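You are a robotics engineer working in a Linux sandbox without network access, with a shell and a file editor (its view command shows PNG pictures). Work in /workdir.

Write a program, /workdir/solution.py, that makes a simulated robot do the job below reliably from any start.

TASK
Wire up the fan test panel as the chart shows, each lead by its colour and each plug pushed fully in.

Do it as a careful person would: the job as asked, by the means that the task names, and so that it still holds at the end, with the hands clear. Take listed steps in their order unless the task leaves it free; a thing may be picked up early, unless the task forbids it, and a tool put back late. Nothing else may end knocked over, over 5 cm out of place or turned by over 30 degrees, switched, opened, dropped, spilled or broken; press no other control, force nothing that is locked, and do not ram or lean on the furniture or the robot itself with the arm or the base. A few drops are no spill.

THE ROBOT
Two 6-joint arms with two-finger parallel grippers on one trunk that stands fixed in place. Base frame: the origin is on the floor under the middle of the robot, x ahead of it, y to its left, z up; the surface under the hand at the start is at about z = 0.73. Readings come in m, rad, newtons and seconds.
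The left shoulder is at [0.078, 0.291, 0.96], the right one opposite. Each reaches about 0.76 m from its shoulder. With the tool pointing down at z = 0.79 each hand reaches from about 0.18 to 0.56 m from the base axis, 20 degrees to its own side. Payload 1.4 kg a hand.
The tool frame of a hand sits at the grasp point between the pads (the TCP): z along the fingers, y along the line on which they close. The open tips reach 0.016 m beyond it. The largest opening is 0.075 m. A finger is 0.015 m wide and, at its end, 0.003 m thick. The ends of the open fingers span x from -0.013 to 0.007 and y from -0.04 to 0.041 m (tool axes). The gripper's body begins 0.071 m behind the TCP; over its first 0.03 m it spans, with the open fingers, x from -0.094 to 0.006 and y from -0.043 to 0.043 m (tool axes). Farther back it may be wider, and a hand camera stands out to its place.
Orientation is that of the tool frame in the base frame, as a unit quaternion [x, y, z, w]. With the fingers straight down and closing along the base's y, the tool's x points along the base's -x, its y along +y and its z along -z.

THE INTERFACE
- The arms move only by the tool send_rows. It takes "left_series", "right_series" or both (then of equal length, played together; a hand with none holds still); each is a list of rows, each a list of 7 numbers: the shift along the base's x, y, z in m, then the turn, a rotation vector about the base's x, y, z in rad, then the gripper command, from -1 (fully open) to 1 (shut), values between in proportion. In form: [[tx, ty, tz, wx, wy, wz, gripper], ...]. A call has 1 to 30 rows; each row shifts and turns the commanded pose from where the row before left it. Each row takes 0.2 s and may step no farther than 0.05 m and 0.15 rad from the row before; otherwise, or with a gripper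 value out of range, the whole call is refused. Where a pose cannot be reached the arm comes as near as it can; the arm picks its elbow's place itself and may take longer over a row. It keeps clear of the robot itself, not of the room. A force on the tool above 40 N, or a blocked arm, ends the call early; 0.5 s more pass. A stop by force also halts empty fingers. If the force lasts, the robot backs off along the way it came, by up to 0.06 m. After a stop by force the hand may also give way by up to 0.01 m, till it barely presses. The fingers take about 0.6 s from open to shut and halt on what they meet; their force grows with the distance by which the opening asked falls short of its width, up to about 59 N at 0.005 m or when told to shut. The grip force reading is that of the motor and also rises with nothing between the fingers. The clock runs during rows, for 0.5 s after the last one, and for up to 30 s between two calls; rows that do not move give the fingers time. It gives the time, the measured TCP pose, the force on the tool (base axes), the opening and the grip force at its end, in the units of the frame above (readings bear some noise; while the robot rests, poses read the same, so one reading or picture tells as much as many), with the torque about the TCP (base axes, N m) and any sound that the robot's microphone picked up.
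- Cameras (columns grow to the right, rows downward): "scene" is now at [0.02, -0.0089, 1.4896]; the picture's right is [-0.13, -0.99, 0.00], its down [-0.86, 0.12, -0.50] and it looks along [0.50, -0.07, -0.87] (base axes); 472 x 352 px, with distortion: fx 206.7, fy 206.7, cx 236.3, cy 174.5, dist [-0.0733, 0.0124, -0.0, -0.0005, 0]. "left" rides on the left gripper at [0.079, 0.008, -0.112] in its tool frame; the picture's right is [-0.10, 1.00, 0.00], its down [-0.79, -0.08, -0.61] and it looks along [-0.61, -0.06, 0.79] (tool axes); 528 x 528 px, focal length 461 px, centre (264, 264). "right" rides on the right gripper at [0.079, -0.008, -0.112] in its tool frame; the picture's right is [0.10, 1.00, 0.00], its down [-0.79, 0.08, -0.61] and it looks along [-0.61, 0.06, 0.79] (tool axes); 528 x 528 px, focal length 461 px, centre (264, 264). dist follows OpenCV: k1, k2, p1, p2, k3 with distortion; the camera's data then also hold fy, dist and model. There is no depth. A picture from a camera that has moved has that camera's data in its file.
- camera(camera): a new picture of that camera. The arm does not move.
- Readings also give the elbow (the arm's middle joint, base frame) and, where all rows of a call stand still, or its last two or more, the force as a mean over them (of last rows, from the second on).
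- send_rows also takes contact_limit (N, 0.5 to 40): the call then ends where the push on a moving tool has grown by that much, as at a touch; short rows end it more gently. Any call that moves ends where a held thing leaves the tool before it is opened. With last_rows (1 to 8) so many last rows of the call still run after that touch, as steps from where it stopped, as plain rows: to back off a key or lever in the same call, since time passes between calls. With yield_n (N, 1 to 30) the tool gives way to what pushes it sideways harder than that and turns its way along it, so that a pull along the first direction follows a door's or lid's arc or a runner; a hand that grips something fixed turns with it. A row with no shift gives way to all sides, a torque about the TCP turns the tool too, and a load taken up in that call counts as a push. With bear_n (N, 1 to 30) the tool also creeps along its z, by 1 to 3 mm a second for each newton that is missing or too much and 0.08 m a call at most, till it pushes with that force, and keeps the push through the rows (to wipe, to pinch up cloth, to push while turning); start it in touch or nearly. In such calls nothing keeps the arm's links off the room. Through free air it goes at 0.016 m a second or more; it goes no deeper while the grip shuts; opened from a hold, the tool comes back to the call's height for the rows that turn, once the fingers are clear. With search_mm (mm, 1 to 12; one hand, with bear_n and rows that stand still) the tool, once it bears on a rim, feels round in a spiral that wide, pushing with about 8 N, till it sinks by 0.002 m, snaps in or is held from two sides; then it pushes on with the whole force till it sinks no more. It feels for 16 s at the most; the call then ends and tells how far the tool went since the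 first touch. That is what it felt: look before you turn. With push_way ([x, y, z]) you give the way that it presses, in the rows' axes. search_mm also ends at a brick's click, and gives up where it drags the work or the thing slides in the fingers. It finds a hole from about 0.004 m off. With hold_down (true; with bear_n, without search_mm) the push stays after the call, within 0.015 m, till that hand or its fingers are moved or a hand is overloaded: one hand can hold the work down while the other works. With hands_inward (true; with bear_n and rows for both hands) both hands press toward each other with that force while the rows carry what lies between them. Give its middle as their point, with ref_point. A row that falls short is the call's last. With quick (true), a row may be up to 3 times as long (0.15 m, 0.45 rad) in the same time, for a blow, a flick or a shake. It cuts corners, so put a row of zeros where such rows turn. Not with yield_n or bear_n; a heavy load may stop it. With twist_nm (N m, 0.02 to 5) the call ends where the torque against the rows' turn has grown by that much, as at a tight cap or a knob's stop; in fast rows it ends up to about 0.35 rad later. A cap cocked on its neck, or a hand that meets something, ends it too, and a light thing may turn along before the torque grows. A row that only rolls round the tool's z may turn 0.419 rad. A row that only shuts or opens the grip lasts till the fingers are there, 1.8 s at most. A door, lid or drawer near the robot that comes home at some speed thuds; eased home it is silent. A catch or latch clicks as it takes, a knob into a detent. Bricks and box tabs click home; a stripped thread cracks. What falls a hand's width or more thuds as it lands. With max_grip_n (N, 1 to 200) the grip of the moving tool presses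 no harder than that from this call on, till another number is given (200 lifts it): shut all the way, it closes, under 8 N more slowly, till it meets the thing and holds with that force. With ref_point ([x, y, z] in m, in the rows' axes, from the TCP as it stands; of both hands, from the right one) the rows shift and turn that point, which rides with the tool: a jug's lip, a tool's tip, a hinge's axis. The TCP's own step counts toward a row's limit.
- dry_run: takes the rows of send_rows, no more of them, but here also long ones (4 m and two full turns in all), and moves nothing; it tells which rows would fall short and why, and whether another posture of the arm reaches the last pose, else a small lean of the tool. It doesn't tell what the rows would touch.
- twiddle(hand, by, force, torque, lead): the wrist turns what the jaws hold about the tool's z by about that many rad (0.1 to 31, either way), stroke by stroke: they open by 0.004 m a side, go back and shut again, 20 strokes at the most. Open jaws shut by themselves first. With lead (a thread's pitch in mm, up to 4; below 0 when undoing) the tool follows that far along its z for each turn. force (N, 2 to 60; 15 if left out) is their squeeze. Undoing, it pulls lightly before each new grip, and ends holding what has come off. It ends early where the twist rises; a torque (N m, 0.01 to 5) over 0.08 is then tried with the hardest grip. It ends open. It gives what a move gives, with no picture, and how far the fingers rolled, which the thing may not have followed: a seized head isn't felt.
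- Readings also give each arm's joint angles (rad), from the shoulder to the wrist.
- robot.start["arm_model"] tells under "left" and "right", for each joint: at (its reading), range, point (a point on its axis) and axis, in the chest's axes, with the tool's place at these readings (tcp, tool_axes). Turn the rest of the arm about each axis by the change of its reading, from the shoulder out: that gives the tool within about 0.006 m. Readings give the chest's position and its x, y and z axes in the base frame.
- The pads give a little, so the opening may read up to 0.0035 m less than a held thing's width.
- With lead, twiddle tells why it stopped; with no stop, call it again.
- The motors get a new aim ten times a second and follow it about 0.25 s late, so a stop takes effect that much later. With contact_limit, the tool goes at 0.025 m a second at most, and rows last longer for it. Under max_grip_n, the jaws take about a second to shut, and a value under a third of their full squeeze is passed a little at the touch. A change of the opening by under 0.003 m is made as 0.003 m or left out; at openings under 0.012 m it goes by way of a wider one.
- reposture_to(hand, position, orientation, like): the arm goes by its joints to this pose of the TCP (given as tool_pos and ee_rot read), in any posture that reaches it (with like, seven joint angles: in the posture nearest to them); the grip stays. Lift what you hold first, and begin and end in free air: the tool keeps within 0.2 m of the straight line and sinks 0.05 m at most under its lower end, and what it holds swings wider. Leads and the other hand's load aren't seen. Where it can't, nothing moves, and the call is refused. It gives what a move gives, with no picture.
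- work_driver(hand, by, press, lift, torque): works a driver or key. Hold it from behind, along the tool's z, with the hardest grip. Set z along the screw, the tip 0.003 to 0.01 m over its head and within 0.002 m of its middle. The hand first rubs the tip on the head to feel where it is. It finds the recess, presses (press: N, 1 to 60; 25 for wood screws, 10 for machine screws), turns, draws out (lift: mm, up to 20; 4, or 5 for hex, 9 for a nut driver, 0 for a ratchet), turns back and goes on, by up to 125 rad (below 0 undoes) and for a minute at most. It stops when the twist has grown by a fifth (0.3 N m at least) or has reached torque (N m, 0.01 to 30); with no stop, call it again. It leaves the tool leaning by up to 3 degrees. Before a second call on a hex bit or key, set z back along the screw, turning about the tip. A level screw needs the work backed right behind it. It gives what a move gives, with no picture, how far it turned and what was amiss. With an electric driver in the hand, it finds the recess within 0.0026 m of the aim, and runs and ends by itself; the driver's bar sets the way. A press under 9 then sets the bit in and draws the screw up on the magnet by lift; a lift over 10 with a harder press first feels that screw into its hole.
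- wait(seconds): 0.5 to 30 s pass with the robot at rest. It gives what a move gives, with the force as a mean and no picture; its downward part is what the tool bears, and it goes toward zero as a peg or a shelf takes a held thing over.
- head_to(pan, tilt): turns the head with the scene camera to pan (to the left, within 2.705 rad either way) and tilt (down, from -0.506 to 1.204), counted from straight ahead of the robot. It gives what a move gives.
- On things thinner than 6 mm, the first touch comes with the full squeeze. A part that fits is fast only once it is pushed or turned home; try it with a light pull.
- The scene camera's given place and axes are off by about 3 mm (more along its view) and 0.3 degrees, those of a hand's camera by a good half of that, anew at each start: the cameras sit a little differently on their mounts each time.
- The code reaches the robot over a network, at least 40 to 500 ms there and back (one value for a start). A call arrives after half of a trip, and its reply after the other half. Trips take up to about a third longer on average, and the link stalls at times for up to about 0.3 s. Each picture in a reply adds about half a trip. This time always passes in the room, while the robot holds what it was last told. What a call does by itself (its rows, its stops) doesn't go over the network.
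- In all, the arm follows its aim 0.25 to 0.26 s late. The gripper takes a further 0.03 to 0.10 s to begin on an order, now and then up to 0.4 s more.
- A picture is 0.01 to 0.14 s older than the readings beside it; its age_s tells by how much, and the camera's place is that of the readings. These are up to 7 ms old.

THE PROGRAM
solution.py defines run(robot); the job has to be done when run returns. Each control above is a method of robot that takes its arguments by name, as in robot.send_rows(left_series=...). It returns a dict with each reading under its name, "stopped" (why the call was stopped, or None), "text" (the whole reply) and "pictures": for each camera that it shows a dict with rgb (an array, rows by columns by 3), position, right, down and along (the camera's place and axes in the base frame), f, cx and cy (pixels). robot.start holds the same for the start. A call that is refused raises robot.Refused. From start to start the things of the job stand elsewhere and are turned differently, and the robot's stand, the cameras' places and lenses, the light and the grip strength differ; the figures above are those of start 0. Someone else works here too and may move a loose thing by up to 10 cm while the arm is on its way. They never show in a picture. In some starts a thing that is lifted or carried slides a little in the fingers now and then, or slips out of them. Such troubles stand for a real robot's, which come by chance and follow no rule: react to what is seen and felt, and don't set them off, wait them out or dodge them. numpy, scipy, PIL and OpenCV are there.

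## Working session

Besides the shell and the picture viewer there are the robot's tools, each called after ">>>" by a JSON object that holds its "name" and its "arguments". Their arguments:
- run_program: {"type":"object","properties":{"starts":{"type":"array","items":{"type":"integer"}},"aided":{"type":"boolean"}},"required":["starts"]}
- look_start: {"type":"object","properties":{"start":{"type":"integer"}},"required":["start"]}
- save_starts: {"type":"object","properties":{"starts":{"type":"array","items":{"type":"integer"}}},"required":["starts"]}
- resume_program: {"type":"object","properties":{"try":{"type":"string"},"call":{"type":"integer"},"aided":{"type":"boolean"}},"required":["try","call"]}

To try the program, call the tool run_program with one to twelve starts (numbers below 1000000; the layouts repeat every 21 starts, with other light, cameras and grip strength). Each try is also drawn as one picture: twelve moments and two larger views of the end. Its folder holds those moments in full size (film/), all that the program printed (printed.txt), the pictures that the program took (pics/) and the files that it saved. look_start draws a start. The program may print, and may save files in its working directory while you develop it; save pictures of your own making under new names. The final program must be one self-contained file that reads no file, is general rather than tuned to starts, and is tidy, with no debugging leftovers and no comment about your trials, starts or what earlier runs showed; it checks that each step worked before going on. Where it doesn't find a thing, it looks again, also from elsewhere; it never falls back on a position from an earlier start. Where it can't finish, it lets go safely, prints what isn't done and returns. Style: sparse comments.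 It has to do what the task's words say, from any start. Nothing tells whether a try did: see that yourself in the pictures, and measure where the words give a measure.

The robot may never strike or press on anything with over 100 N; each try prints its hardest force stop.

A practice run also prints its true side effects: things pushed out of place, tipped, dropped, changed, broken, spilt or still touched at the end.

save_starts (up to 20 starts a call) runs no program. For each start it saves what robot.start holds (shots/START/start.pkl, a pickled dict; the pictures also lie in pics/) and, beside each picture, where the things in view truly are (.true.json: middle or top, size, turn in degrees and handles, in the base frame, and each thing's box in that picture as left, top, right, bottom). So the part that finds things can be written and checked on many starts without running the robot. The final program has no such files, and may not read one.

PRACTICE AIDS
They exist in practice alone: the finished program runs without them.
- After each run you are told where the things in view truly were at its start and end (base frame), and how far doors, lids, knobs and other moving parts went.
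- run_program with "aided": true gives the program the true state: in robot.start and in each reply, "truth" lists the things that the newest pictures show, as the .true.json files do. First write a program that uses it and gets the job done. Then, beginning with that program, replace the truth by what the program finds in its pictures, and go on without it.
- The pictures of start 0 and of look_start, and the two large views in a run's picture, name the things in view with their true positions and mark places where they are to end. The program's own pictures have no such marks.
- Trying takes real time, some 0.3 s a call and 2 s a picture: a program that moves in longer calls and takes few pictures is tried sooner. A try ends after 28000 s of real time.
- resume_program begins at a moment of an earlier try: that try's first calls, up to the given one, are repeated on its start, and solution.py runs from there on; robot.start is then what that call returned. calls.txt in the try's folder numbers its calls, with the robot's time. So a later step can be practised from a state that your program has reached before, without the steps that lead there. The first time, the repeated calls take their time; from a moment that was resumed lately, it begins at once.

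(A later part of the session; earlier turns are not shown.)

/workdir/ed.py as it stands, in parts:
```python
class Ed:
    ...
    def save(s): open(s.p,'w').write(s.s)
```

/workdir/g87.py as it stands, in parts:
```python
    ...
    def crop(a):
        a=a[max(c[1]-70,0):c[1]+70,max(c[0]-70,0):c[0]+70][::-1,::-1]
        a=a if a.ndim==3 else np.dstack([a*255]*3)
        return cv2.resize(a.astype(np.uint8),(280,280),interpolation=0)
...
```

>>> {"name": "run_program", "arguments": {"starts": [432,433,434,435,436,437,438,439,440,441,442,443]}}

```text
start 432: the program ran to its end; ended at 982 s after 716 calls; force stops 0; side effects: none; picture: runs/034_start432/film.png
truly, at the start (base frame, m): yellow test lead middle [0.318, 0.306, 0.733]; yellow test plug middle [0.403, 0.366, 0.736], turned -93.0 degrees; yellow test plug middle [0.481, 0.293, 0.736], turned -83.0 degrees; red test lead middle [0.336, 0.292, 0.734]; red test plug middle [0.466, 0.328, 0.736], turned -90.0 degrees; red test plug middle [0.467, 0.26, 0.736], turned -90.0 degrees; green test lead middle [0.272, 0.165, 0.733]; green test plug middle [0.407, 0.174, 0.736], turned -101.0 degrees; green test plug middle [0.394, 0.111, 0.736], turned -97.0 degrees; black test lead middle [0.352, 0.051, 0.733]; black test plug middle [0.473, 0.111, 0.736], turned -75.0 degrees; black test plug middle [0.486, 0.045, 0.736], turned -78.0 degrees; white test lead middle [0.339, -0.113, 0.733]; white test plug middle [0.448, -0.032, 0.736], turned -75.0 degrees; white test plug middle [0.47, -0.097, 0.736], turned -63.0 degrees; blue test lead middle [0.269, -0.136, 0.734]
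truly, at the end (base frame, m): yellow test lead middle [0.441, 0.097, 0.759]; yellow test plug middle [0.536, 0.165, 0.772], turned -90.0 degrees; yellow test plug middle [0.536, -0.025, 0.772], turned 82.0 degrees; red test lead middle [0.439, 0.238, 0.755]; red test plug middle [0.536, 0.355, 0.772], turned -89.0 degrees; red test plug middle [0.536, 0.245, 0.772], turned -90.0 degrees; green test lead middle [0.44, 0.053, 0.762]; green test plug middle [0.536, 0.125, 0.772], turned 90.0 degrees; green test plug middle [0.536, -0.065, 0.772], turned 90.0 degrees; black test lead middle [0.421, -0.204, 0.758]; black test plug middle [0.536, -0.145, 0.772], turned -90.0 degrees; black test plug middle [0.536, -0.255, 0.772], turned 77.0 degrees; white test lead middle [0.417, 0.1, 0.749]; white test plug middle [0.536, 0.205, 0.772], turned -89.0 degrees; white test plug middle [0.536, 0.015, 0.772], turned -90.0 degrees; blue test lead middle [0.426, 0.185, 0.755]
All leads are wired.

start 433: the program ran to its end; ended at 870 s after 553 calls; force stops 5, the hardest at 40 N; side effects: none; picture: runs/034_start433/film.png
truly, at the start (base frame, m): yellow test lead middle [0.347, 0.465, 0.733]; yellow test plug middle [0.481, 0.478, 0.736], turned -99.0 degrees; yellow test plug middle [0.471, 0.411, 0.736], turned -99.0 degrees; red test lead middle [0.304, 0.343, 0.733]; red test plug middle [0.436, 0.37, 0.736], turned -93.0 degrees; red test plug middle [0.433, 0.302, 0.736], turned -93.0 degrees; green test lead middle [0.344, 0.2, 0.734]; green test plug middle [0.467, 0.255, 0.736], turned -78.0 degrees; green test plug middle [0.479, 0.189, 0.736], turned -82.0 degrees; black test lead middle [0.323, 0.117, 0.734]; black test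 plug middle [0.449, 0.123, 0.736], turned -99.0 degrees; black test plug middle [0.453, 0.063, 0.736], turned -100.0 degrees; white test lead middle [0.33, -0.025, 0.733]; white test plug middle [0.464, -0.009, 0.736], turned -98.0 degrees; white test plug middle [0.454, -0.076, 0.736], turned -98.0 degrees; blue test lead middle [0.324, -0.167, 0.733]
truly, at the end (base frame, m): yellow test lead middle [0.436, 0.113, 0.757]; yellow test plug middle [0.536, 0.215, 0.772], turned -89.0 degrees; yellow test plug middle [0.536, 0.025, 0.772], turned 89.0 degrees; red test lead middle [0.409, 0.349, 0.749]; red test plug middle [0.536, 0.405, 0.772], turned -90.0 degrees; red test plug middle [0.536, 0.295, 0.772], turned -90.0 degrees; green test lead middle [0.419, 0.098, 0.748]; green test plug middle [0.536, 0.175, 0.772], turned -90.0 degrees; green test plug middle [0.536, -0.015, 0.772], turned -91.0 degrees; black test lead middle [0.41, -0.137, 0.756]; black test plug middle [0.536, -0.095, 0.772], turned -90.0 degrees; black test plug middle [0.536, -0.205, 0.772], turned -90.0 degrees; white test lead middle [0.443, 0.135, 0.752]; white test plug middle [0.536, 0.255, 0.772], turned -90.0 degrees; white test plug middle [0.536, 0.065, 0.772], turned -90.0 degrees; blue test lead middle [0.424, 0.23, 0.752]
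All leads are wired.

start 434: the program ran to its end; ended at 757 s after 506 calls; force stops 2, the hardest at 40 N; side effects: none; picture: runs/034_start434/film.png
truly, at the start (base frame, m): yellow test lead middle [0.397, 0.452, 0.733]; yellow test plug middle [0.532, 0.463, 0.736], turned -71.0 degrees; red test lead middle [0.352, 0.296, 0.733]; red test plug middle [0.446, 0.393, 0.736], turned -59.0 degrees; red test plug middle [0.481, 0.334, 0.736], turned -59.0 degrees; green test lead middle [0.294, 0.239, 0.734]; green test plug middle [0.425, 0.273, 0.736], turned -90.0 degrees; green test plug middle [0.424, 0.205, 0.736], turned -90.0 degrees; black test lead middle [0.329, 0.017, 0.733]; black test plug middle [0.418, 0.12, 0.736], turned -55.0 degrees; black test plug middle [0.455, 0.062, 0.736], turned -56.0 degrees; white test lead middle [0.286, -0.054, 0.735]; white test plug middle [0.412, 0.005, 0.737], turned -71.0 degrees; white test plug middle [0.415, -0.061, 0.737], turned -75.0 degrees; blue test lead middle [0.363, -0.131, 0.733]; blue test plug middle [0.499, -0.125, 0.736], turned -97.0 degrees
truly, at the end (base frame, m): yellow test lead middle [0.435, 0.118, 0.76]; yellow test plug middle [0.536, 0.215, 0.772], turned -90.0 degrees; yellow test plug middle [0.536, 0.025, 0.772], turned 89.0 degrees; red test lead middle [0.409, 0.347, 0.75]; red test plug middle [0.536, 0.405, 0.772], turned -90.0 degrees; red test plug middle [0.536, 0.295, 0.772], turned -90.0 degrees; green test lead middle [0.419, 0.096, 0.753]; green test plug middle [0.536, 0.175, 0.772], turned -90.0 degrees; green test plug middle [0.536, -0.015, 0.772], turned -90.0 degrees; black test lead middle [0.41, -0.148, 0.747]; black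 test plug middle [0.536, -0.095, 0.772], turned -90.0 degrees; black test plug middle [0.536, -0.205, 0.772], turned -90.0 degrees; white test lead middle [0.417, 0.141, 0.75]; white test plug middle [0.536, 0.255, 0.772], turned -89.0 degrees; white test plug middle [0.536, 0.065, 0.772], turned -90.0 degrees; blue test lead middle [0.455, 0.237, 0.763]
All leads are wired.

start 435: the program ran to its end; ended at 865 s after 529 calls; force stops 1, the hardest at 40 N; side effects: none; picture: runs/034_start435/film.png
truly, at the start (base frame, m): yellow test lead middle [0.386, 0.424, 0.733]; yellow test plug middle [0.508, 0.482, 0.736], turned -79.0 degrees; yellow test plug middle [0.521, 0.415, 0.736], turned -79.0 degrees; red test lead middle [0.309, 0.267, 0.733]; red test plug middle [0.428, 0.332, 0.736], turned -76.0 degrees; red test plug middle [0.444, 0.266, 0.736], turned -76.0 degrees; green test lead middle [0.354, 0.145, 0.733]; green test plug middle [0.469, 0.215, 0.736], turned -73.0 degrees; green test plug middle [0.488, 0.149, 0.736], turned -73.0 degrees; black test lead middle [0.284, 0.048, 0.734]; black test plug middle [0.416, 0.092, 0.736], turned -86.0 degrees; black test plug middle [0.41, 0.03, 0.736], turned -81.0 degrees; white test lead middle [0.359, -0.037, 0.734]; white test plug middle [0.493, -0.033, 0.736], turned -102.0 degrees; white test plug middle [0.479, -0.101, 0.736], turned -104.0 degrees; blue test lead middle [0.284, -0.188, 0.733]
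truly, at the end (base frame, m): yellow test lead middle [0.437, 0.062, 0.759]; yellow test plug middle [0.536, 0.165, 0.772], turned -90.0 degrees; yellow test plug middle [0.536, -0.025, 0.772], turned 89.0 degrees; red test lead middle [0.409, 0.302, 0.749]; red test plug middle [0.536, 0.355, 0.772], turned -90.0 degrees; red test plug middle [0.536, 0.245, 0.772], turned -90.0 degrees; green test lead middle [0.414, 0.031, 0.75]; green test plug middle [0.536, 0.125, 0.772], turned -90.0 degrees; green test plug middle [0.536, -0.065, 0.772], turned -90.0 degrees; black test lead middle [0.471, -0.124, 0.753]; black test plug middle [0.536, -0.145, 0.772], turned -90.0 degrees; black test plug middle [0.536, -0.254, 0.772], turned -91.0 degrees; white test lead middle [0.479, 0.054, 0.765]; white test plug middle [0.536, 0.205, 0.772], turned -89.0 degrees; white test plug middle [0.536, 0.015, 0.772], turned 158.0 degrees; blue test lead middle [0.463, 0.192, 0.763]
All leads are wired.

start 436: the program ran to its end; ended at 709 s after 455 calls; force stops 1, the hardest at 40 N; side effects: none; picture: runs/034_start436/film.png
truly, at the start (base frame, m): yellow test lead middle [0.261, 0.645, 0.733]; yellow test plug middle [0.386, 0.594, 0.736], turned -127.0 degrees; yellow test plug middle [0.345, 0.54, 0.736], turned -127.0 degrees; red test lead middle [0.259, 0.484, 0.733]; red test plug middle [0.39, 0.452, 0.736], turned -118.0 degrees; red test plug middle [0.358, 0.392, 0.736], turned -118.0 degrees; green test lead middle [0.31, 0.311, 0.733]; green test plug middle [0.436, 0.356, 0.736], turned -85.0 degrees; green test plug middle [0.443, 0.288, 0.736], turned -85.0 degrees; black test lead middle [0.323, 0.219, 0.733];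 black test plug middle [0.457, 0.235, 0.736], turned -98.0 degrees; black test plug middle [0.447, 0.167, 0.736], turned -98.0 degrees; white test lead middle [0.314, 0.076, 0.734]; white test plug middle [0.454, 0.098, 0.736], turned -94.0 degrees; white test plug middle [0.433, 0.034, 0.736], turned -94.0 degrees; blue test lead middle [0.293, -0.006, 0.734]
truly, at the end (base frame, m): yellow test lead middle [0.415, 0.225, 0.75]; yellow test plug middle [0.536, 0.315, 0.772], turned -90.0 degrees; yellow test plug middle [0.536, 0.125, 0.772], turned -90.0 degrees; red test lead middle [0.409, 0.454, 0.75]; red test plug middle [0.536, 0.505, 0.772], turned -90.0 degrees; red test plug middle [0.536, 0.395, 0.772], turned -90.0 degrees; green test lead middle [0.418, 0.201, 0.751]; green test plug middle [0.536, 0.275, 0.772], turned -90.0 degrees; green test plug middle [0.536, 0.085, 0.772], turned -91.0 degrees; black test lead middle [0.42, -0.048, 0.757]; black test plug middle [0.536, 0.005, 0.772], turned -89.0 degrees; black test plug middle [0.536, -0.105, 0.772], turned 90.0 degrees; white test lead middle [0.418, 0.243, 0.748]; white test plug middle [0.536, 0.355, 0.772], turned -90.0 degrees; white test plug middle [0.536, 0.165, 0.772], turned -90.0 degrees; blue test lead middle [0.426, 0.337, 0.753]
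All leads are wired.

start 437: the program ran to its end; ended at 1134 s after 727 calls; force stops 11, the hardest at 40 N; side effects: none; picture: runs/034_start437/film.png
truly, at the start (base frame, m): yellow test lead middle [0.417, 0.486, 0.733]; yellow test plug middle [0.552, 0.488, 0.736], turned -104.0 degrees; yellow test plug middle [0.536, 0.422, 0.736], turned -104.0 degrees; red test lead middle [0.3, 0.238, 0.734]; red test plug middle [0.408, 0.315, 0.736], turned -71.0 degrees; red test plug middle [0.436, 0.253, 0.736], turned -70.0 degrees; green test lead middle [0.286, 0.187, 0.734]; green test plug middle [0.422, 0.199, 0.737], turned -99.0 degrees; green test plug middle [0.408, 0.133, 0.737], turned -98.0 degrees; black test lead middle [0.32, 0.103, 0.734]; black test plug middle [0.453, 0.083, 0.736], turned -114.0 degrees; black test plug middle [0.426, 0.021, 0.736], turned -114.0 degrees; white test lead middle [0.34, -0.11, 0.734]; white test plug middle [0.455, -0.04, 0.736], turned -73.0 degrees; white test plug middle [0.474, -0.105, 0.736], turned -77.0 degrees; blue test lead middle [0.327, -0.186, 0.734]
truly, at the end (base frame, m): yellow test lead middle [0.436, 0.066, 0.758]; yellow test plug middle [0.536, 0.165, 0.772], turned -89.0 degrees; yellow test plug middle [0.536, -0.025, 0.772], turned 61.0 degrees; red test lead middle [0.411, 0.306, 0.746]; red test plug middle [0.536, 0.355, 0.772], turned -90.0 degrees; red test plug middle [0.536, 0.245, 0.772], turned -90.0 degrees; green test lead middle [0.416, 0.022, 0.747]; green test plug middle [0.536, 0.125, 0.772], turned -90.0 degrees; green test plug middle [0.536, -0.065, 0.772], turned -89.0 degrees; black test lead middle [0.452, -0.132, 0.756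]; black test plug middle [0.535, -0.145, 0.772], turned -90.0 degrees; black test plug middle [0.536, -0.255, 0.772], turned -91.0 degrees; white test lead middle [0.42, 0.09, 0.749]; white test plug middle [0.536, 0.205, 0.772], turned -90.0 degrees; white test plug middle [0.536, 0.015, 0.772], turned -90.0 degrees; blue test lead middle [0.432, 0.19, 0.75]
All leads are wired.

start 438: the program ran to its end; ended at 850 s after 456 calls; force stops 0; side effects: none; picture: runs/034_start438/film.png
truly, at the start (base frame, m): yellow test lead middle [0.36, 0.55, 0.733]; yellow test plug middle [0.479, 0.487, 0.736], turned -104.0 degrees; red test lead middle [0.239, 0.316, 0.732]; red test plug middle [0.369, 0.352, 0.736], turned -89.0 degrees; red test plug middle [0.37, 0.284, 0.736], turned -89.0 degrees; green test lead middle [0.358, 0.297, 0.733]; green test plug middle [0.492, 0.318, 0.736], turned -100.0 degrees; green test plug middle [0.48, 0.251, 0.736], turned -100.0 degrees; black test lead middle [0.321, 0.179, 0.733]; black test plug middle [0.454, 0.158, 0.736], turned -113.0 degrees; black test plug middle [0.427, 0.096, 0.736], turned -113.0 degrees; white test lead middle [0.32, -0.063, 0.734]; white test plug middle [0.45, 0.015, 0.736], turned -69.0 degrees; white test plug middle [0.436, -0.06, 0.736], turned -64.0 degrees; blue test lead middle [0.262, -0.156, 0.733]; blue test plug middle [0.382, -0.118, 0.737], turned -93.0 degrees
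truly, at the end (base frame, m): yellow test lead middle [0.436, 0.116, 0.76]; yellow test plug middle [0.536, 0.215, 0.772], turned -89.0 degrees; yellow test plug middle [0.536, 0.025, 0.772], turned 90.0 degrees; red test lead middle [0.409, 0.353, 0.75]; red test plug middle [0.536, 0.405, 0.772], turned -90.0 degrees; red test plug middle [0.536, 0.295, 0.772], turned -90.0 degrees; green test lead middle [0.414, 0.085, 0.751]; green test plug middle [0.536, 0.175, 0.772], turned -90.0 degrees; green test plug middle [0.536, -0.015, 0.772], turned -90.0 degrees; black test lead middle [0.413, -0.124, 0.752]; black test plug middle [0.536, -0.095, 0.772], turned -90.0 degrees; black test plug middle [0.536, -0.205, 0.772], turned -90.0 degrees; white test lead middle [0.443, 0.132, 0.756]; white test plug middle [0.536, 0.255, 0.772], turned -90.0 degrees; white test plug middle [0.536, 0.065, 0.772], turned -90.0 degrees; blue test lead middle [0.425, 0.231, 0.758]
All leads are wired.

start 439: the program ran to its end; ended at 1099 s after 574 calls; force stops 2, the hardest at 40 N; side effects: none; picture: runs/034_start439/film.png
truly, at the start (base frame, m): yellow test lead middle [0.269, 0.593, 0.733]; yellow test plug middle [0.404, 0.594, 0.736], turned -104.0 degrees; yellow test plug middle [0.387, 0.528, 0.736], turned -104.0 degrees; red test lead middle [0.316, 0.444, 0.733]; red test plug middle [0.447, 0.473, 0.736], turned -92.0 degrees; red test plug middle [0.445, 0.405, 0.736], turned -92.0 degrees; green test lead middle [0.302, 0.349, 0.733]; green test plug middle [0.437, 0.343, 0.736], turned -107.0 degrees; green test plug middle [0.417, 0.278, 0.736], turned -107.0 degrees; black test lead middle [0.294, 0.171, 0.733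]; black test plug middle [0.423, 0.213, 0.736], turned -87.0 degrees; black test plug middle [0.426, 0.145, 0.736], turned -87.0 degrees; white test lead middle [0.288, 0.051, 0.733]; white test plug middle [0.412, 0.106, 0.736], turned -81.0 degrees; white test plug middle [0.423, 0.038, 0.736], turned -81.0 degrees; blue test lead middle [0.37, -0.064, 0.733]
truly, at the end (base frame, m): yellow test lead middle [0.446, 0.204, 0.759]; yellow test plug middle [0.536, 0.315, 0.772], turned -89.0 degrees; yellow test plug middle [0.536, 0.125, 0.772], turned 89.0 degrees; red test lead middle [0.409, 0.449, 0.749]; red test plug middle [0.536, 0.505, 0.772], turned -90.0 degrees; red test plug middle [0.536, 0.395, 0.772], turned -90.0 degrees; green test lead middle [0.418, 0.193, 0.753]; green test plug middle [0.536, 0.275, 0.772], turned -90.0 degrees; green test plug middle [0.536, 0.085, 0.772], turned -90.0 degrees; black test lead middle [0.409, -0.047, 0.75]; black test plug middle [0.536, 0.005, 0.772], turned -90.0 degrees; black test plug middle [0.536, -0.105, 0.772], turned -90.0 degrees; white test lead middle [0.415, 0.263, 0.748]; white test plug middle [0.536, 0.355, 0.772], turned -90.0 degrees; white test plug middle [0.536, 0.165, 0.772], turned -91.0 degrees; blue test lead middle [0.425, 0.333, 0.754]
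All leads are wired.

start 440: the program ran to its end; ended at 727 s after 472 calls; force stops 4, the hardest at 40 N; side effects: none; picture: runs/034_start440/film.png
truly, at the start (base frame, m): yellow test lead middle [0.366, 0.483, 0.733]; yellow test plug middle [0.496, 0.448, 0.736], turned -91.0 degrees; red test lead middle [0.285, 0.308, 0.733]; red test plug middle [0.408, 0.363, 0.736], turned -81.0 degrees; red test plug middle [0.419, 0.296, 0.736], turned -81.0 degrees; green test lead middle [0.327, 0.158, 0.733]; green test plug middle [0.423, 0.248, 0.736], turned -63.0 degrees; green test plug middle [0.46, 0.191, 0.736], turned -61.0 degrees; black test lead middle [0.318, 0.096, 0.734]; black test plug middle [0.448, 0.112, 0.736], turned -92.0 degrees; black test plug middle [0.446, 0.052, 0.736], turned -99.0 degrees; white test lead middle [0.32, -0.045, 0.734]; white test plug middle [0.443, 0.01, 0.736], turned -82.0 degrees; white test plug middle [0.454, -0.057, 0.737], turned -82.0 degrees; blue test lead middle [0.354, -0.092, 0.733]; blue test plug middle [0.489, -0.104, 0.736], turned -109.0 degrees
truly, at the end (base frame, m): yellow test lead middle [0.436, 0.112, 0.76]; yellow test plug middle [0.536, 0.215, 0.772], turned -90.0 degrees; yellow test plug middle [0.536, 0.025, 0.772], turned 90.0 degrees; red test lead middle [0.409, 0.354, 0.75]; red test plug middle [0.536, 0.405, 0.772], turned -90.0 degrees; red test plug middle [0.536, 0.295, 0.772], turned -90.0 degrees; green test lead middle [0.418, 0.103, 0.751]; green test plug middle [0.536, 0.175, 0.772], turned -90.0 degrees; green test plug middle [0.536, -0.015, 0.772], turned -91.0 degrees; black test lead middle [0.422, -0.149, 0.754]; black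 test plug middle [0.535, -0.095, 0.772], turned -89.0 degrees; black test plug middle [0.536, -0.205, 0.772], turned 89.0 degrees; white test lead middle [0.417, 0.141, 0.749]; white test plug middle [0.536, 0.255, 0.772], turned -89.0 degrees; white test plug middle [0.536, 0.065, 0.772], turned -90.0 degrees; blue test lead middle [0.424, 0.234, 0.756]
All leads are wired.

start 441: the program ran to its end; ended at 1028 s after 642 calls; force stops 5, the hardest at 40 N; side effects: none; picture: runs/034_start441/film.png
truly, at the start (base frame, m): yellow test lead middle [0.463, 0.369, 0.733]; yellow test plug middle [0.562, 0.457, 0.736], turned -59.0 degrees; yellow test plug middle [0.597, 0.399, 0.736], turned -59.0 degrees; red test lead middle [0.346, 0.304, 0.734]; red test plug middle [0.471, 0.32, 0.738], turned 105.0 degrees; red test plug middle [0.464, 0.263, 0.736], turned 65.0 degrees; green test lead middle [0.36, 0.2, 0.733]; green test plug middle [0.493, 0.172, 0.736], turned -112.0 degrees; green test plug middle [0.467, 0.123, 0.736], turned -112.0 degrees; black test lead middle [0.347, 0.0, 0.733]; black test plug middle [0.476, 0.041, 0.736], turned -87.0 degrees; black test plug middle [0.479, -0.027, 0.736], turned -87.0 degrees; white test lead middle [0.299, -0.183, 0.734]; white test plug middle [0.421, -0.092, 0.736], turned -62.0 degrees; white test plug middle [0.408, -0.162, 0.737], turned -56.0 degrees; blue test lead middle [0.265, -0.274, 0.734]
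truly, at the end (base frame, m): yellow test lead middle [0.456, 0.018, 0.761]; yellow test plug middle [0.536, 0.115, 0.772], turned -89.0 degrees; yellow test plug middle [0.536, -0.075, 0.772], turned 93.0 degrees; red test lead middle [0.424, 0.231, 0.752]; red test plug middle [0.536, 0.305, 0.772], turned 90.0 degrees; red test plug middle [0.536, 0.195, 0.772], turned 90.0 degrees; green test lead middle [0.421, -0.002, 0.751]; green test plug middle [0.536, 0.075, 0.772], turned -89.0 degrees; green test plug middle [0.536, -0.115, 0.772], turned -90.0 degrees; black test lead middle [0.42, -0.256, 0.759]; black test plug middle [0.536, -0.195, 0.772], turned -90.0 degrees; black test plug middle [0.536, -0.305, 0.772], turned -100.0 degrees; white test lead middle [0.416, 0.055, 0.746]; white test plug middle [0.536, 0.155, 0.772], turned -90.0 degrees; white test plug middle [0.536, -0.035, 0.772], turned -90.0 degrees; blue test lead middle [0.423, 0.135, 0.753]
All leads are wired.

start 442: the program ran to its end; ended at 895 s after 621 calls; force stops 1, the hardest at 40 N; side effects: none; picture: runs/034_start442/film.png
truly, at the start (base frame, m): yellow test lead middle [0.35, 0.335, 0.733]; yellow test plug middle [0.465, 0.404, 0.736], turned -73.0 degrees; yellow test plug middle [0.484, 0.339, 0.736], turned -73.0 degrees; red test lead middle [0.303, 0.226, 0.733]; red test plug middle [0.433, 0.264, 0.736], turned -88.0 degrees; red test plug middle [0.435, 0.196, 0.736], turned -88.0 degrees; green test lead middle [0.32, 0.12, 0.733]; green test plug middle [0.449, 0.16, 0.736], turned -87.0 degrees; green test plug middle [0.452, 0.092, 0.736], turned -87.0 degrees; black test lead middle [0.263, -0.152, 0.735]; black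 test plug middle [0.388, -0.104, 0.736], turned -82.0 degrees; black test plug middle [0.397, -0.171, 0.737], turned -83.0 degrees; white test lead middle [0.284, -0.173, 0.735]; white test plug middle [0.416, -0.138, 0.736], turned -89.0 degrees; white test plug middle [0.413, -0.207, 0.737], turned -92.0 degrees; blue test lead middle [0.304, -0.221, 0.734]
truly, at the end (base frame, m): yellow test lead middle [0.364, -0.031, 0.755]; yellow test plug middle [0.486, 0.065, 0.773], turned -89.0 degrees; yellow test plug middle [0.486, -0.125, 0.772], turned -90.0 degrees; red test lead middle [0.36, 0.196, 0.748]; red test plug middle [0.486, 0.255, 0.772], turned -90.0 degrees; red test plug middle [0.486, 0.145, 0.772], turned -90.0 degrees; green test lead middle [0.364, -0.072, 0.751]; green test plug middle [0.486, 0.025, 0.772], turned -90.0 degrees; green test plug middle [0.486, -0.165, 0.772], turned -90.0 degrees; black test lead middle [0.418, -0.232, 0.753]; black test plug middle [0.486, -0.245, 0.772], turned 85.0 degrees; black test plug middle [0.486, -0.355, 0.772], turned -90.0 degrees; white test lead middle [0.445, -0.061, 0.757]; white test plug middle [0.486, 0.105, 0.772], turned -89.0 degrees; white test plug middle [0.486, -0.085, 0.772], turned -102.0 degrees; blue test lead middle [0.424, 0.095, 0.763]
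All leads are wired.

start 443: the program ran to its end; ended at 1031 s after 623 calls; force stops 4, the hardest at 40 N; side effects: none; picture: runs/034_start443/film.png
truly, at the start (base frame, m): yellow test lead middle [0.346, 0.46, 0.733]; yellow test plug middle [0.48, 0.452, 0.736], turned -108.0 degrees; yellow test plug middle [0.46, 0.387, 0.736], turned -108.0 degrees; red test lead middle [0.316, 0.264, 0.733]; red test plug middle [0.449, 0.288, 0.736], turned -94.0 degrees; red test plug middle [0.444, 0.22, 0.736], turned -94.0 degrees; green test lead middle [0.266, 0.125, 0.734]; green test plug middle [0.401, 0.137, 0.736], turned -100.0 degrees; green test plug middle [0.39, 0.07, 0.736], turned -102.0 degrees; black test lead middle [0.347, 0.082, 0.733]; black test plug middle [0.482, 0.069, 0.736], turned -110.0 degrees; black test plug middle [0.458, 0.006, 0.736], turned -110.0 degrees; white test lead middle [0.35, -0.074, 0.733]; white test plug middle [0.479, -0.033, 0.736], turned -87.0 degrees; white test plug middle [0.482, -0.101, 0.736], turned -87.0 degrees; blue test lead middle [0.3, -0.278, 0.733]
truly, at the end (base frame, m): yellow test lead middle [0.419, 0.005, 0.748]; yellow test plug middle [0.536, 0.115, 0.772], turned -90.0 degrees; yellow test plug middle [0.536, -0.075, 0.772], turned -90.0 degrees; red test lead middle [0.409, 0.252, 0.75]; red test plug middle [0.536, 0.305, 0.772], turned -90.0 degrees; red test plug middle [0.536, 0.195, 0.772], turned -90.0 degrees; green test lead middle [0.415, -0.014, 0.753]; green test plug middle [0.536, 0.075, 0.772], turned -90.0 degrees; green test plug middle [0.536, -0.115, 0.772], turned -90.0 degrees; black test lead middle [0.409, -0.244, 0.749];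 black test plug middle [0.536, -0.195, 0.772], turned -90.0 degrees; black test plug middle [0.536, -0.305, 0.772], turned -90.0 degrees; white test lead middle [0.414, 0.061, 0.75]; white test plug middle [0.536, 0.155, 0.772], turned -90.0 degrees; white test plug middle [0.536, -0.035, 0.772], turned -90.0 degrees; blue test lead middle [0.458, 0.143, 0.762]
All leads are wired.
```

```bash
cd /workdir && ls runs/034_start432 && ls runs/034_start432/pics | tail -12 && ls runs/034_start432/film && tail -15 runs/034_start432/calls.txt | cut -c1-160; for r in $(ls runs | grep '^034_'); do echo $r $(grep -c 'left the tool' runs/$r/calls.txt) $(grep -c 'blocked' runs/$r/calls.txt) $(grep -ci 'thud' runs/$r/calls.txt); done
```

```text
calls.txt
film
film.png
pics
printed.txt
solution.py
756_left.json
756_left.png
758_left.json
758_left.png
760_left.json
760_left.png
762_left.json
762_left.png
765_right.json
765_right.png
767_right.json
767_right.png
00_0s.png
01_34s.png
02_85s.png
03_126s.png
04_175s.png
05_242s.png
06_380s.png
07_510s.png
08_597s.png
09_696s.png
10_867s.png
11_982s.png
702 963.0 s send_rows
703 964.7 s send_rows
704 964.8 s camera
705 966.7 s send_rows
706 966.8 s camera
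707 968.8 s send_rows
708 968.8 s camera
709 970.9 s send_rows
710 971.0 s camera
711 974.9 s send_rows
712 977.5 s send_rows
713 977.5 s camera
714 979.5 s send_rows
715 979.5 s camera
716 982.2 s send_rows
034_start432 0 0 0
034_start433 0 0 0
034_start434 0 0 0
034_start435 0 0 0
034_start436 0 0 0
034_start437 0 0 0
034_start438 0 0 0
034_start439 0 0 0
034_start440 0 0 0
034_start441 0 0 0
034_start442 0 0 0
034_start443 0 0 0
```

```bash
cd /workdir && cat > lastpics.py <<'E'
import sys,glob,os
from PIL import Image,ImageDraw
runs=sys.argv[2:]; n=int(sys.argv[1])
W,H=528,240
s=0.72
sheet=Image.new('RGB',(int(W*s)*n,int(H*s)*len(runs)))
for r,run in enumerate(runs):
    fs=sorted((f for f in glob.glob(f'runs/{run}/pics/*.png') if 'scene' not in f),key=lambda f:int(os.path.basename(f).split('_')[0]))[-n:]
    for c,f in enumerate(fs):
        im=Image.open(f).convert('RGB').crop((0,100,528,100+H)).rotate(180).resize((int(W*s),int(H*s)),Image.LANCZOS)
        ImageDraw.Draw(im).text((2,2),run[-3:]+' '+os.path.basename(f)[:-4],fill=(255,255,0))
        sheet.paste(im,(c*int(W*s),r*int(H*s)))
sheet.save('v/a.png'); print(sheet.size)
E
python3 lastpics.py 5 034_start432 034_start433 034_start434 034_start435 034_start436 034_start437
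```

```text
(1900, 1032)
```

View /workdir/v/a.png

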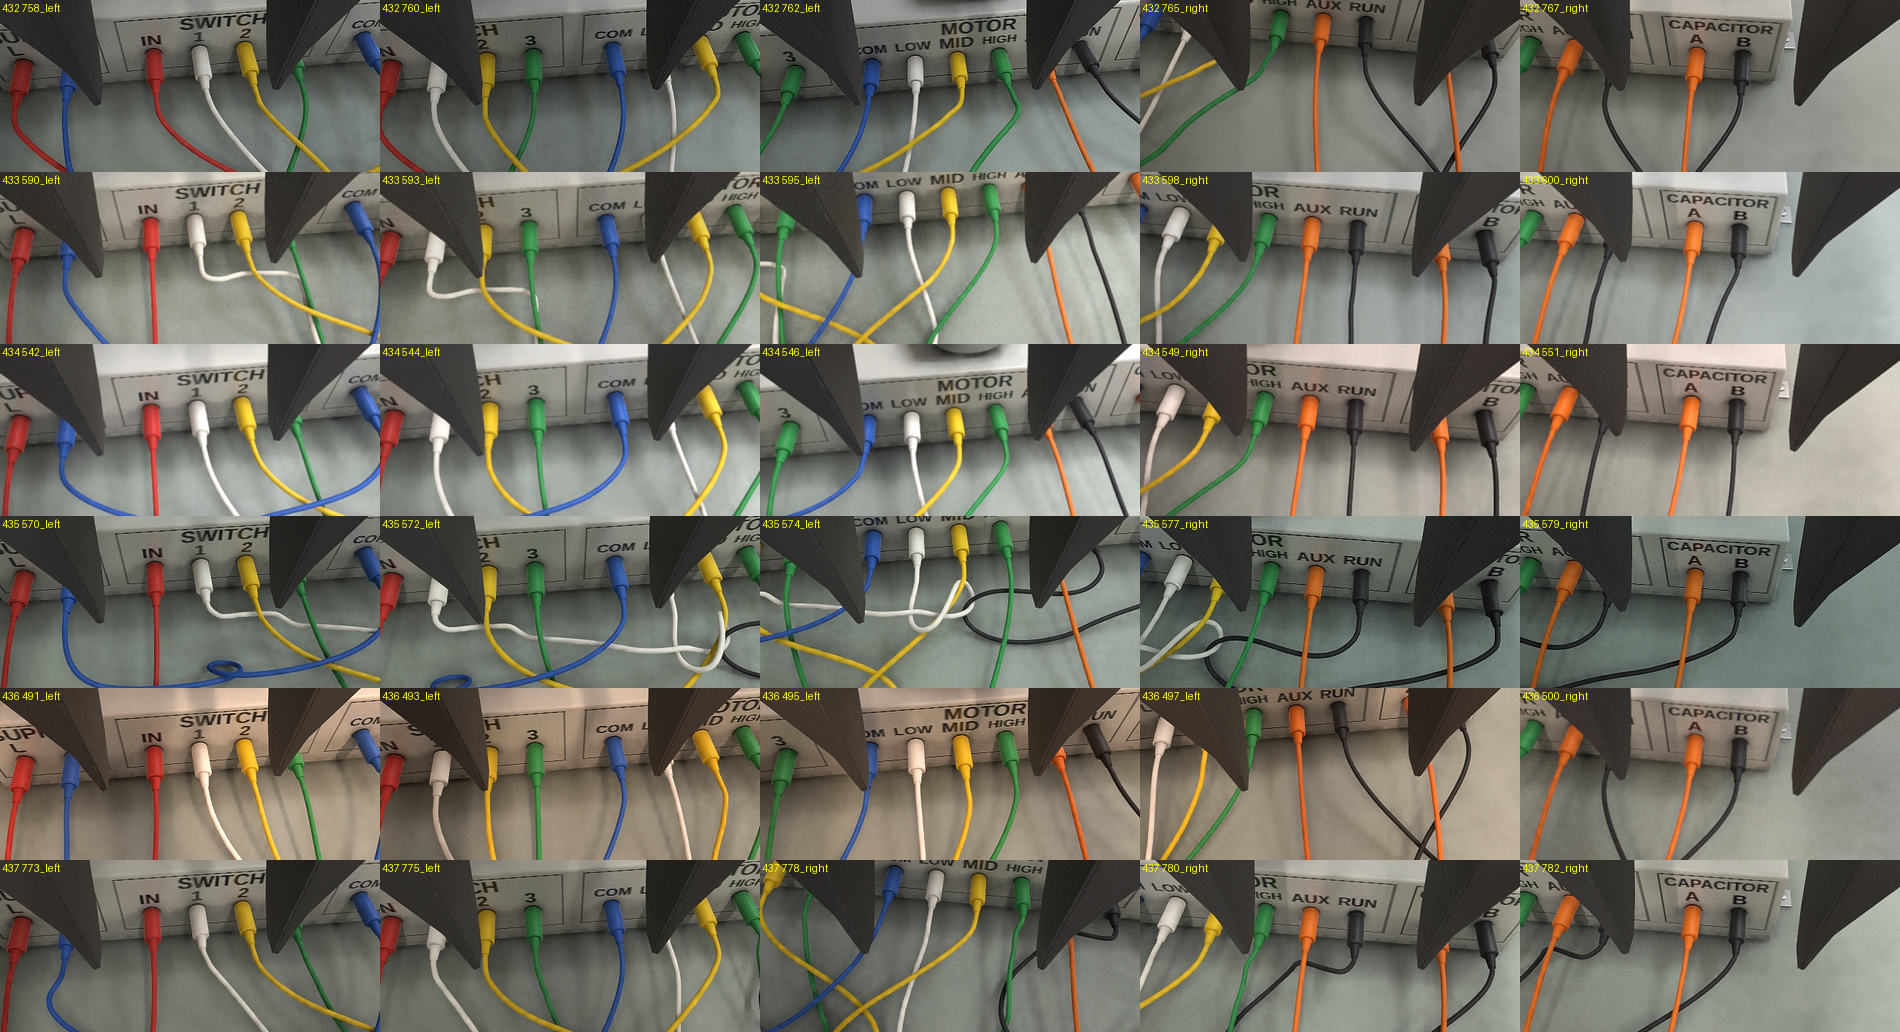

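```bash
cd /workdir && python3 lastpics.py 5 034_start438 034_start439 034_start440 034_start441 034_start442 034_start443 && cp v/a.png v/b.png && python3 - <<'E'
import glob,os
from PIL import Image,ImageDraw
runs=sorted(glob.glob('runs/034_*'))
W,H=440,200
sheet=Image.new('RGB',(W*4,H*3))
for r,run in enumerate(runs):
    fs=sorted((f for f in glob.glob(f'{run}/pics/*.png') if 'scene' not in f),key=lambda f:int(os.path.basename(f).split('_')[0]))
    f=fs[-6]
    im=Image.open(f).convert('RGB').crop((110,190,440,340)).rotate(180).resize((W,H),Image.LANCZOS)
    ImageDraw.Draw(im).text((2,2),run[-3:]+' '+os.path.basename(f)[:-4],fill=(255,255,0))
    sheet.paste(im,(r%4*W,r//4*H))
sheet.save('v/a.png')
E
```

```text
(1900, 1032)
```

View /workdir/v/b.png

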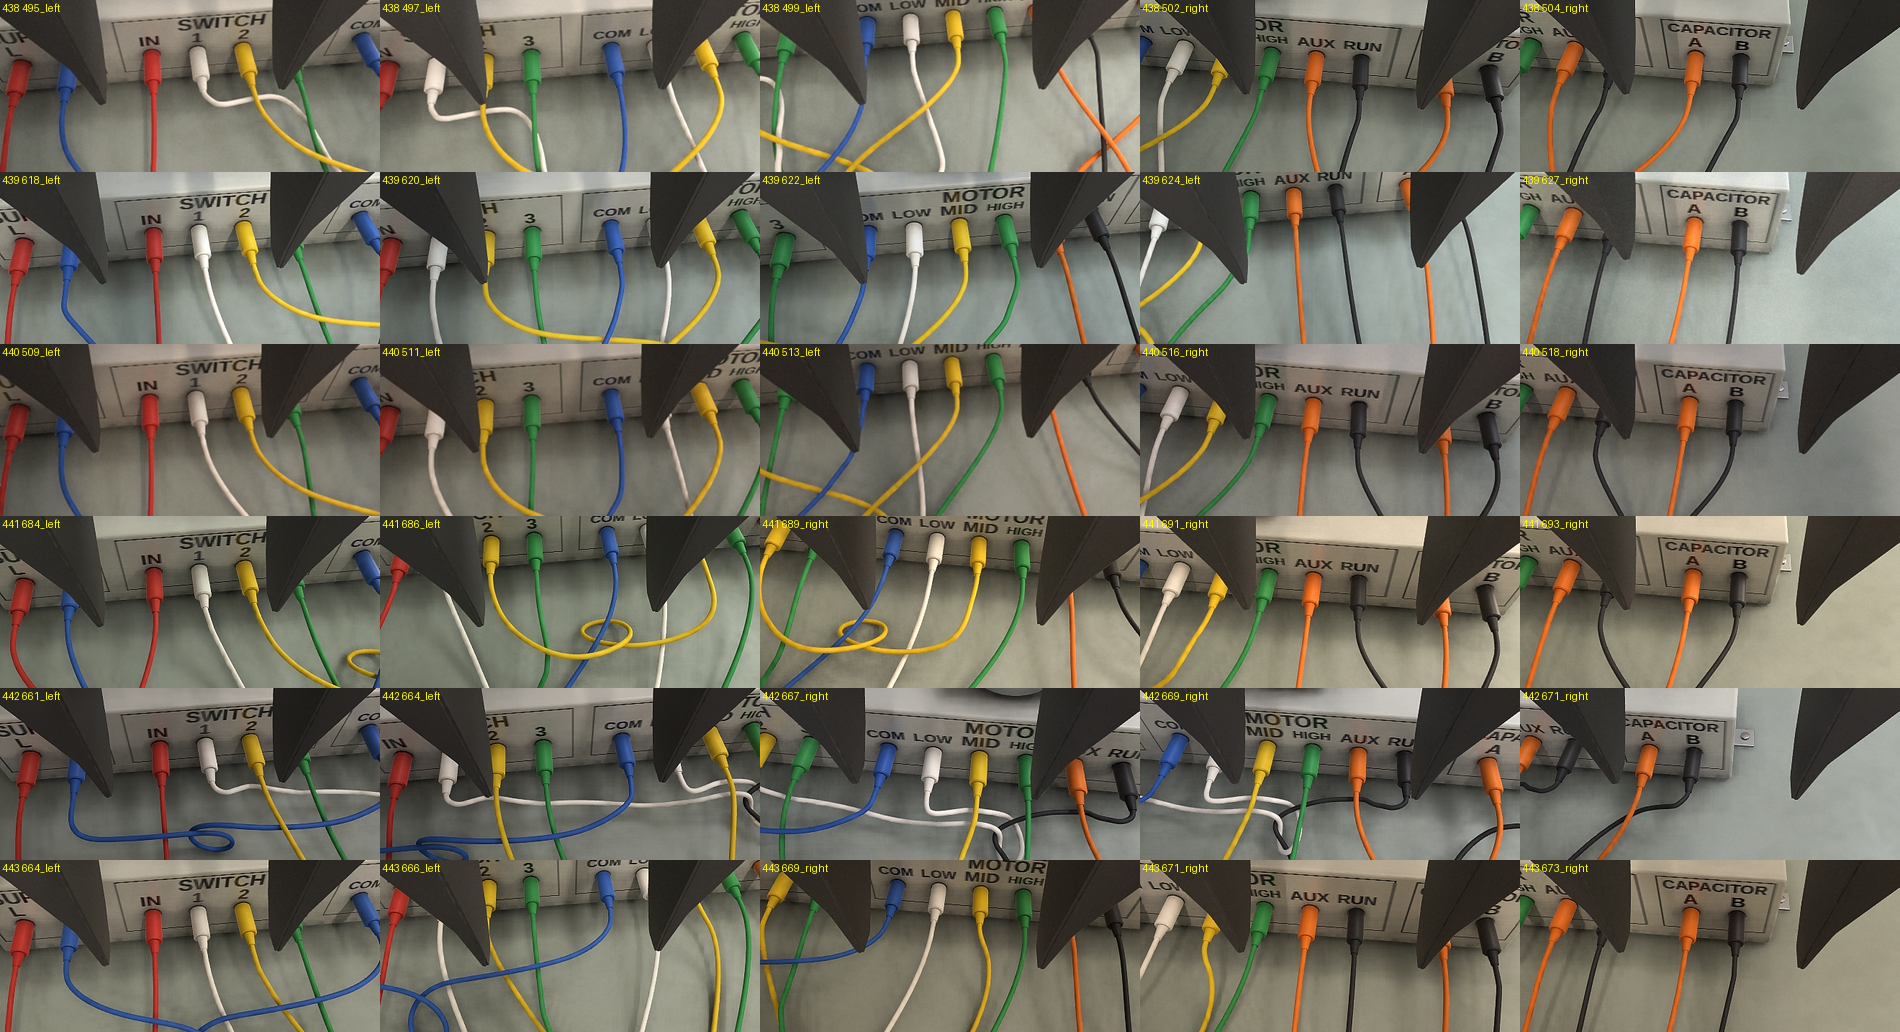

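View /workdir/v/a.png

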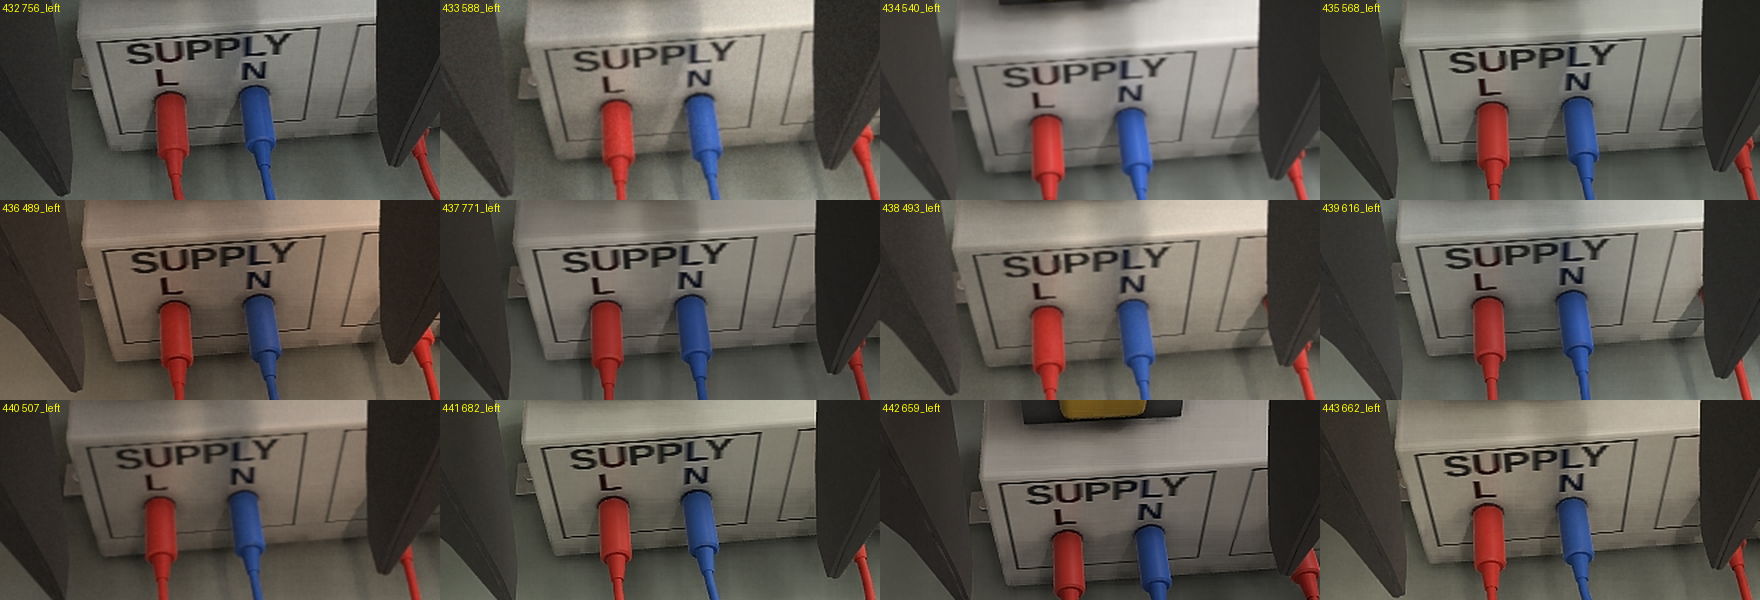

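```bash
cd /workdir && cmp solution.py runs/034_start443/solution.py && echo same && python3 - <<'E'
import glob
from PIL import Image,ImageDraw
runs=sorted(glob.glob('runs/034_*'))
W,H=400,298
sheet=Image.new('RGB',(W*4,H*3))
for r,run in enumerate(runs):
    im=Image.open(sorted(glob.glob(run+'/film/*.png'))[-1]).convert('RGB').resize((W,H),Image.LANCZOS)
    ImageDraw.Draw(im).text((2,2),run[-3:],fill=(255,255,0))
    sheet.paste(im,(r%4*W,r//4*H))
sheet.save('v/a.png')
E
cat runs/034_*/printed.txt | sort | uniq -c
```

```text
same
     12 All leads are wired.
```

View /workdir/v/a.png

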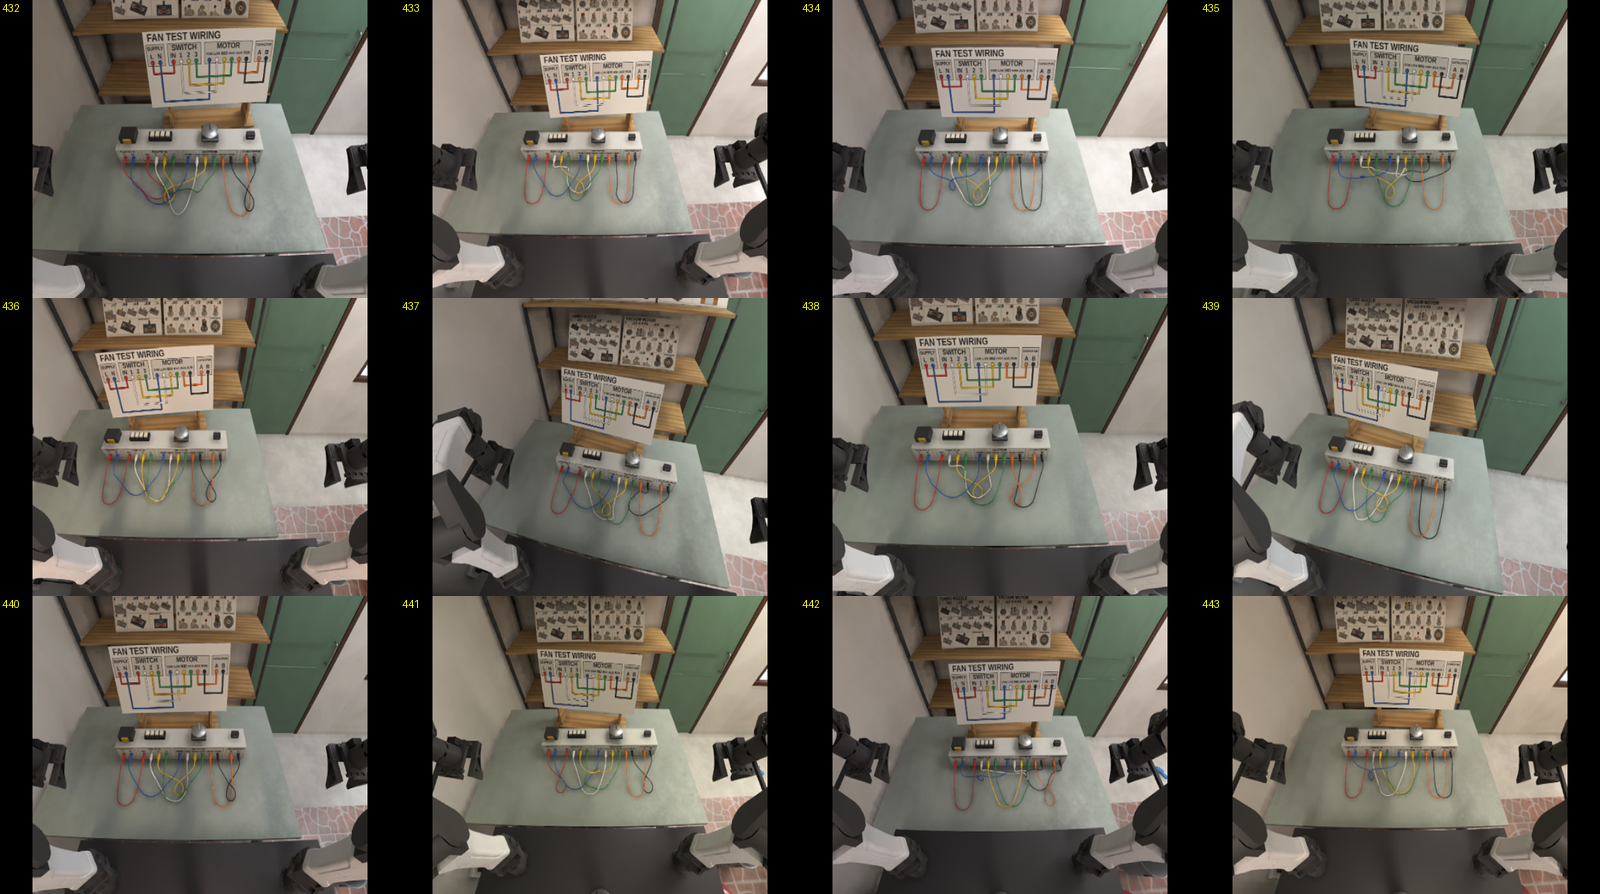

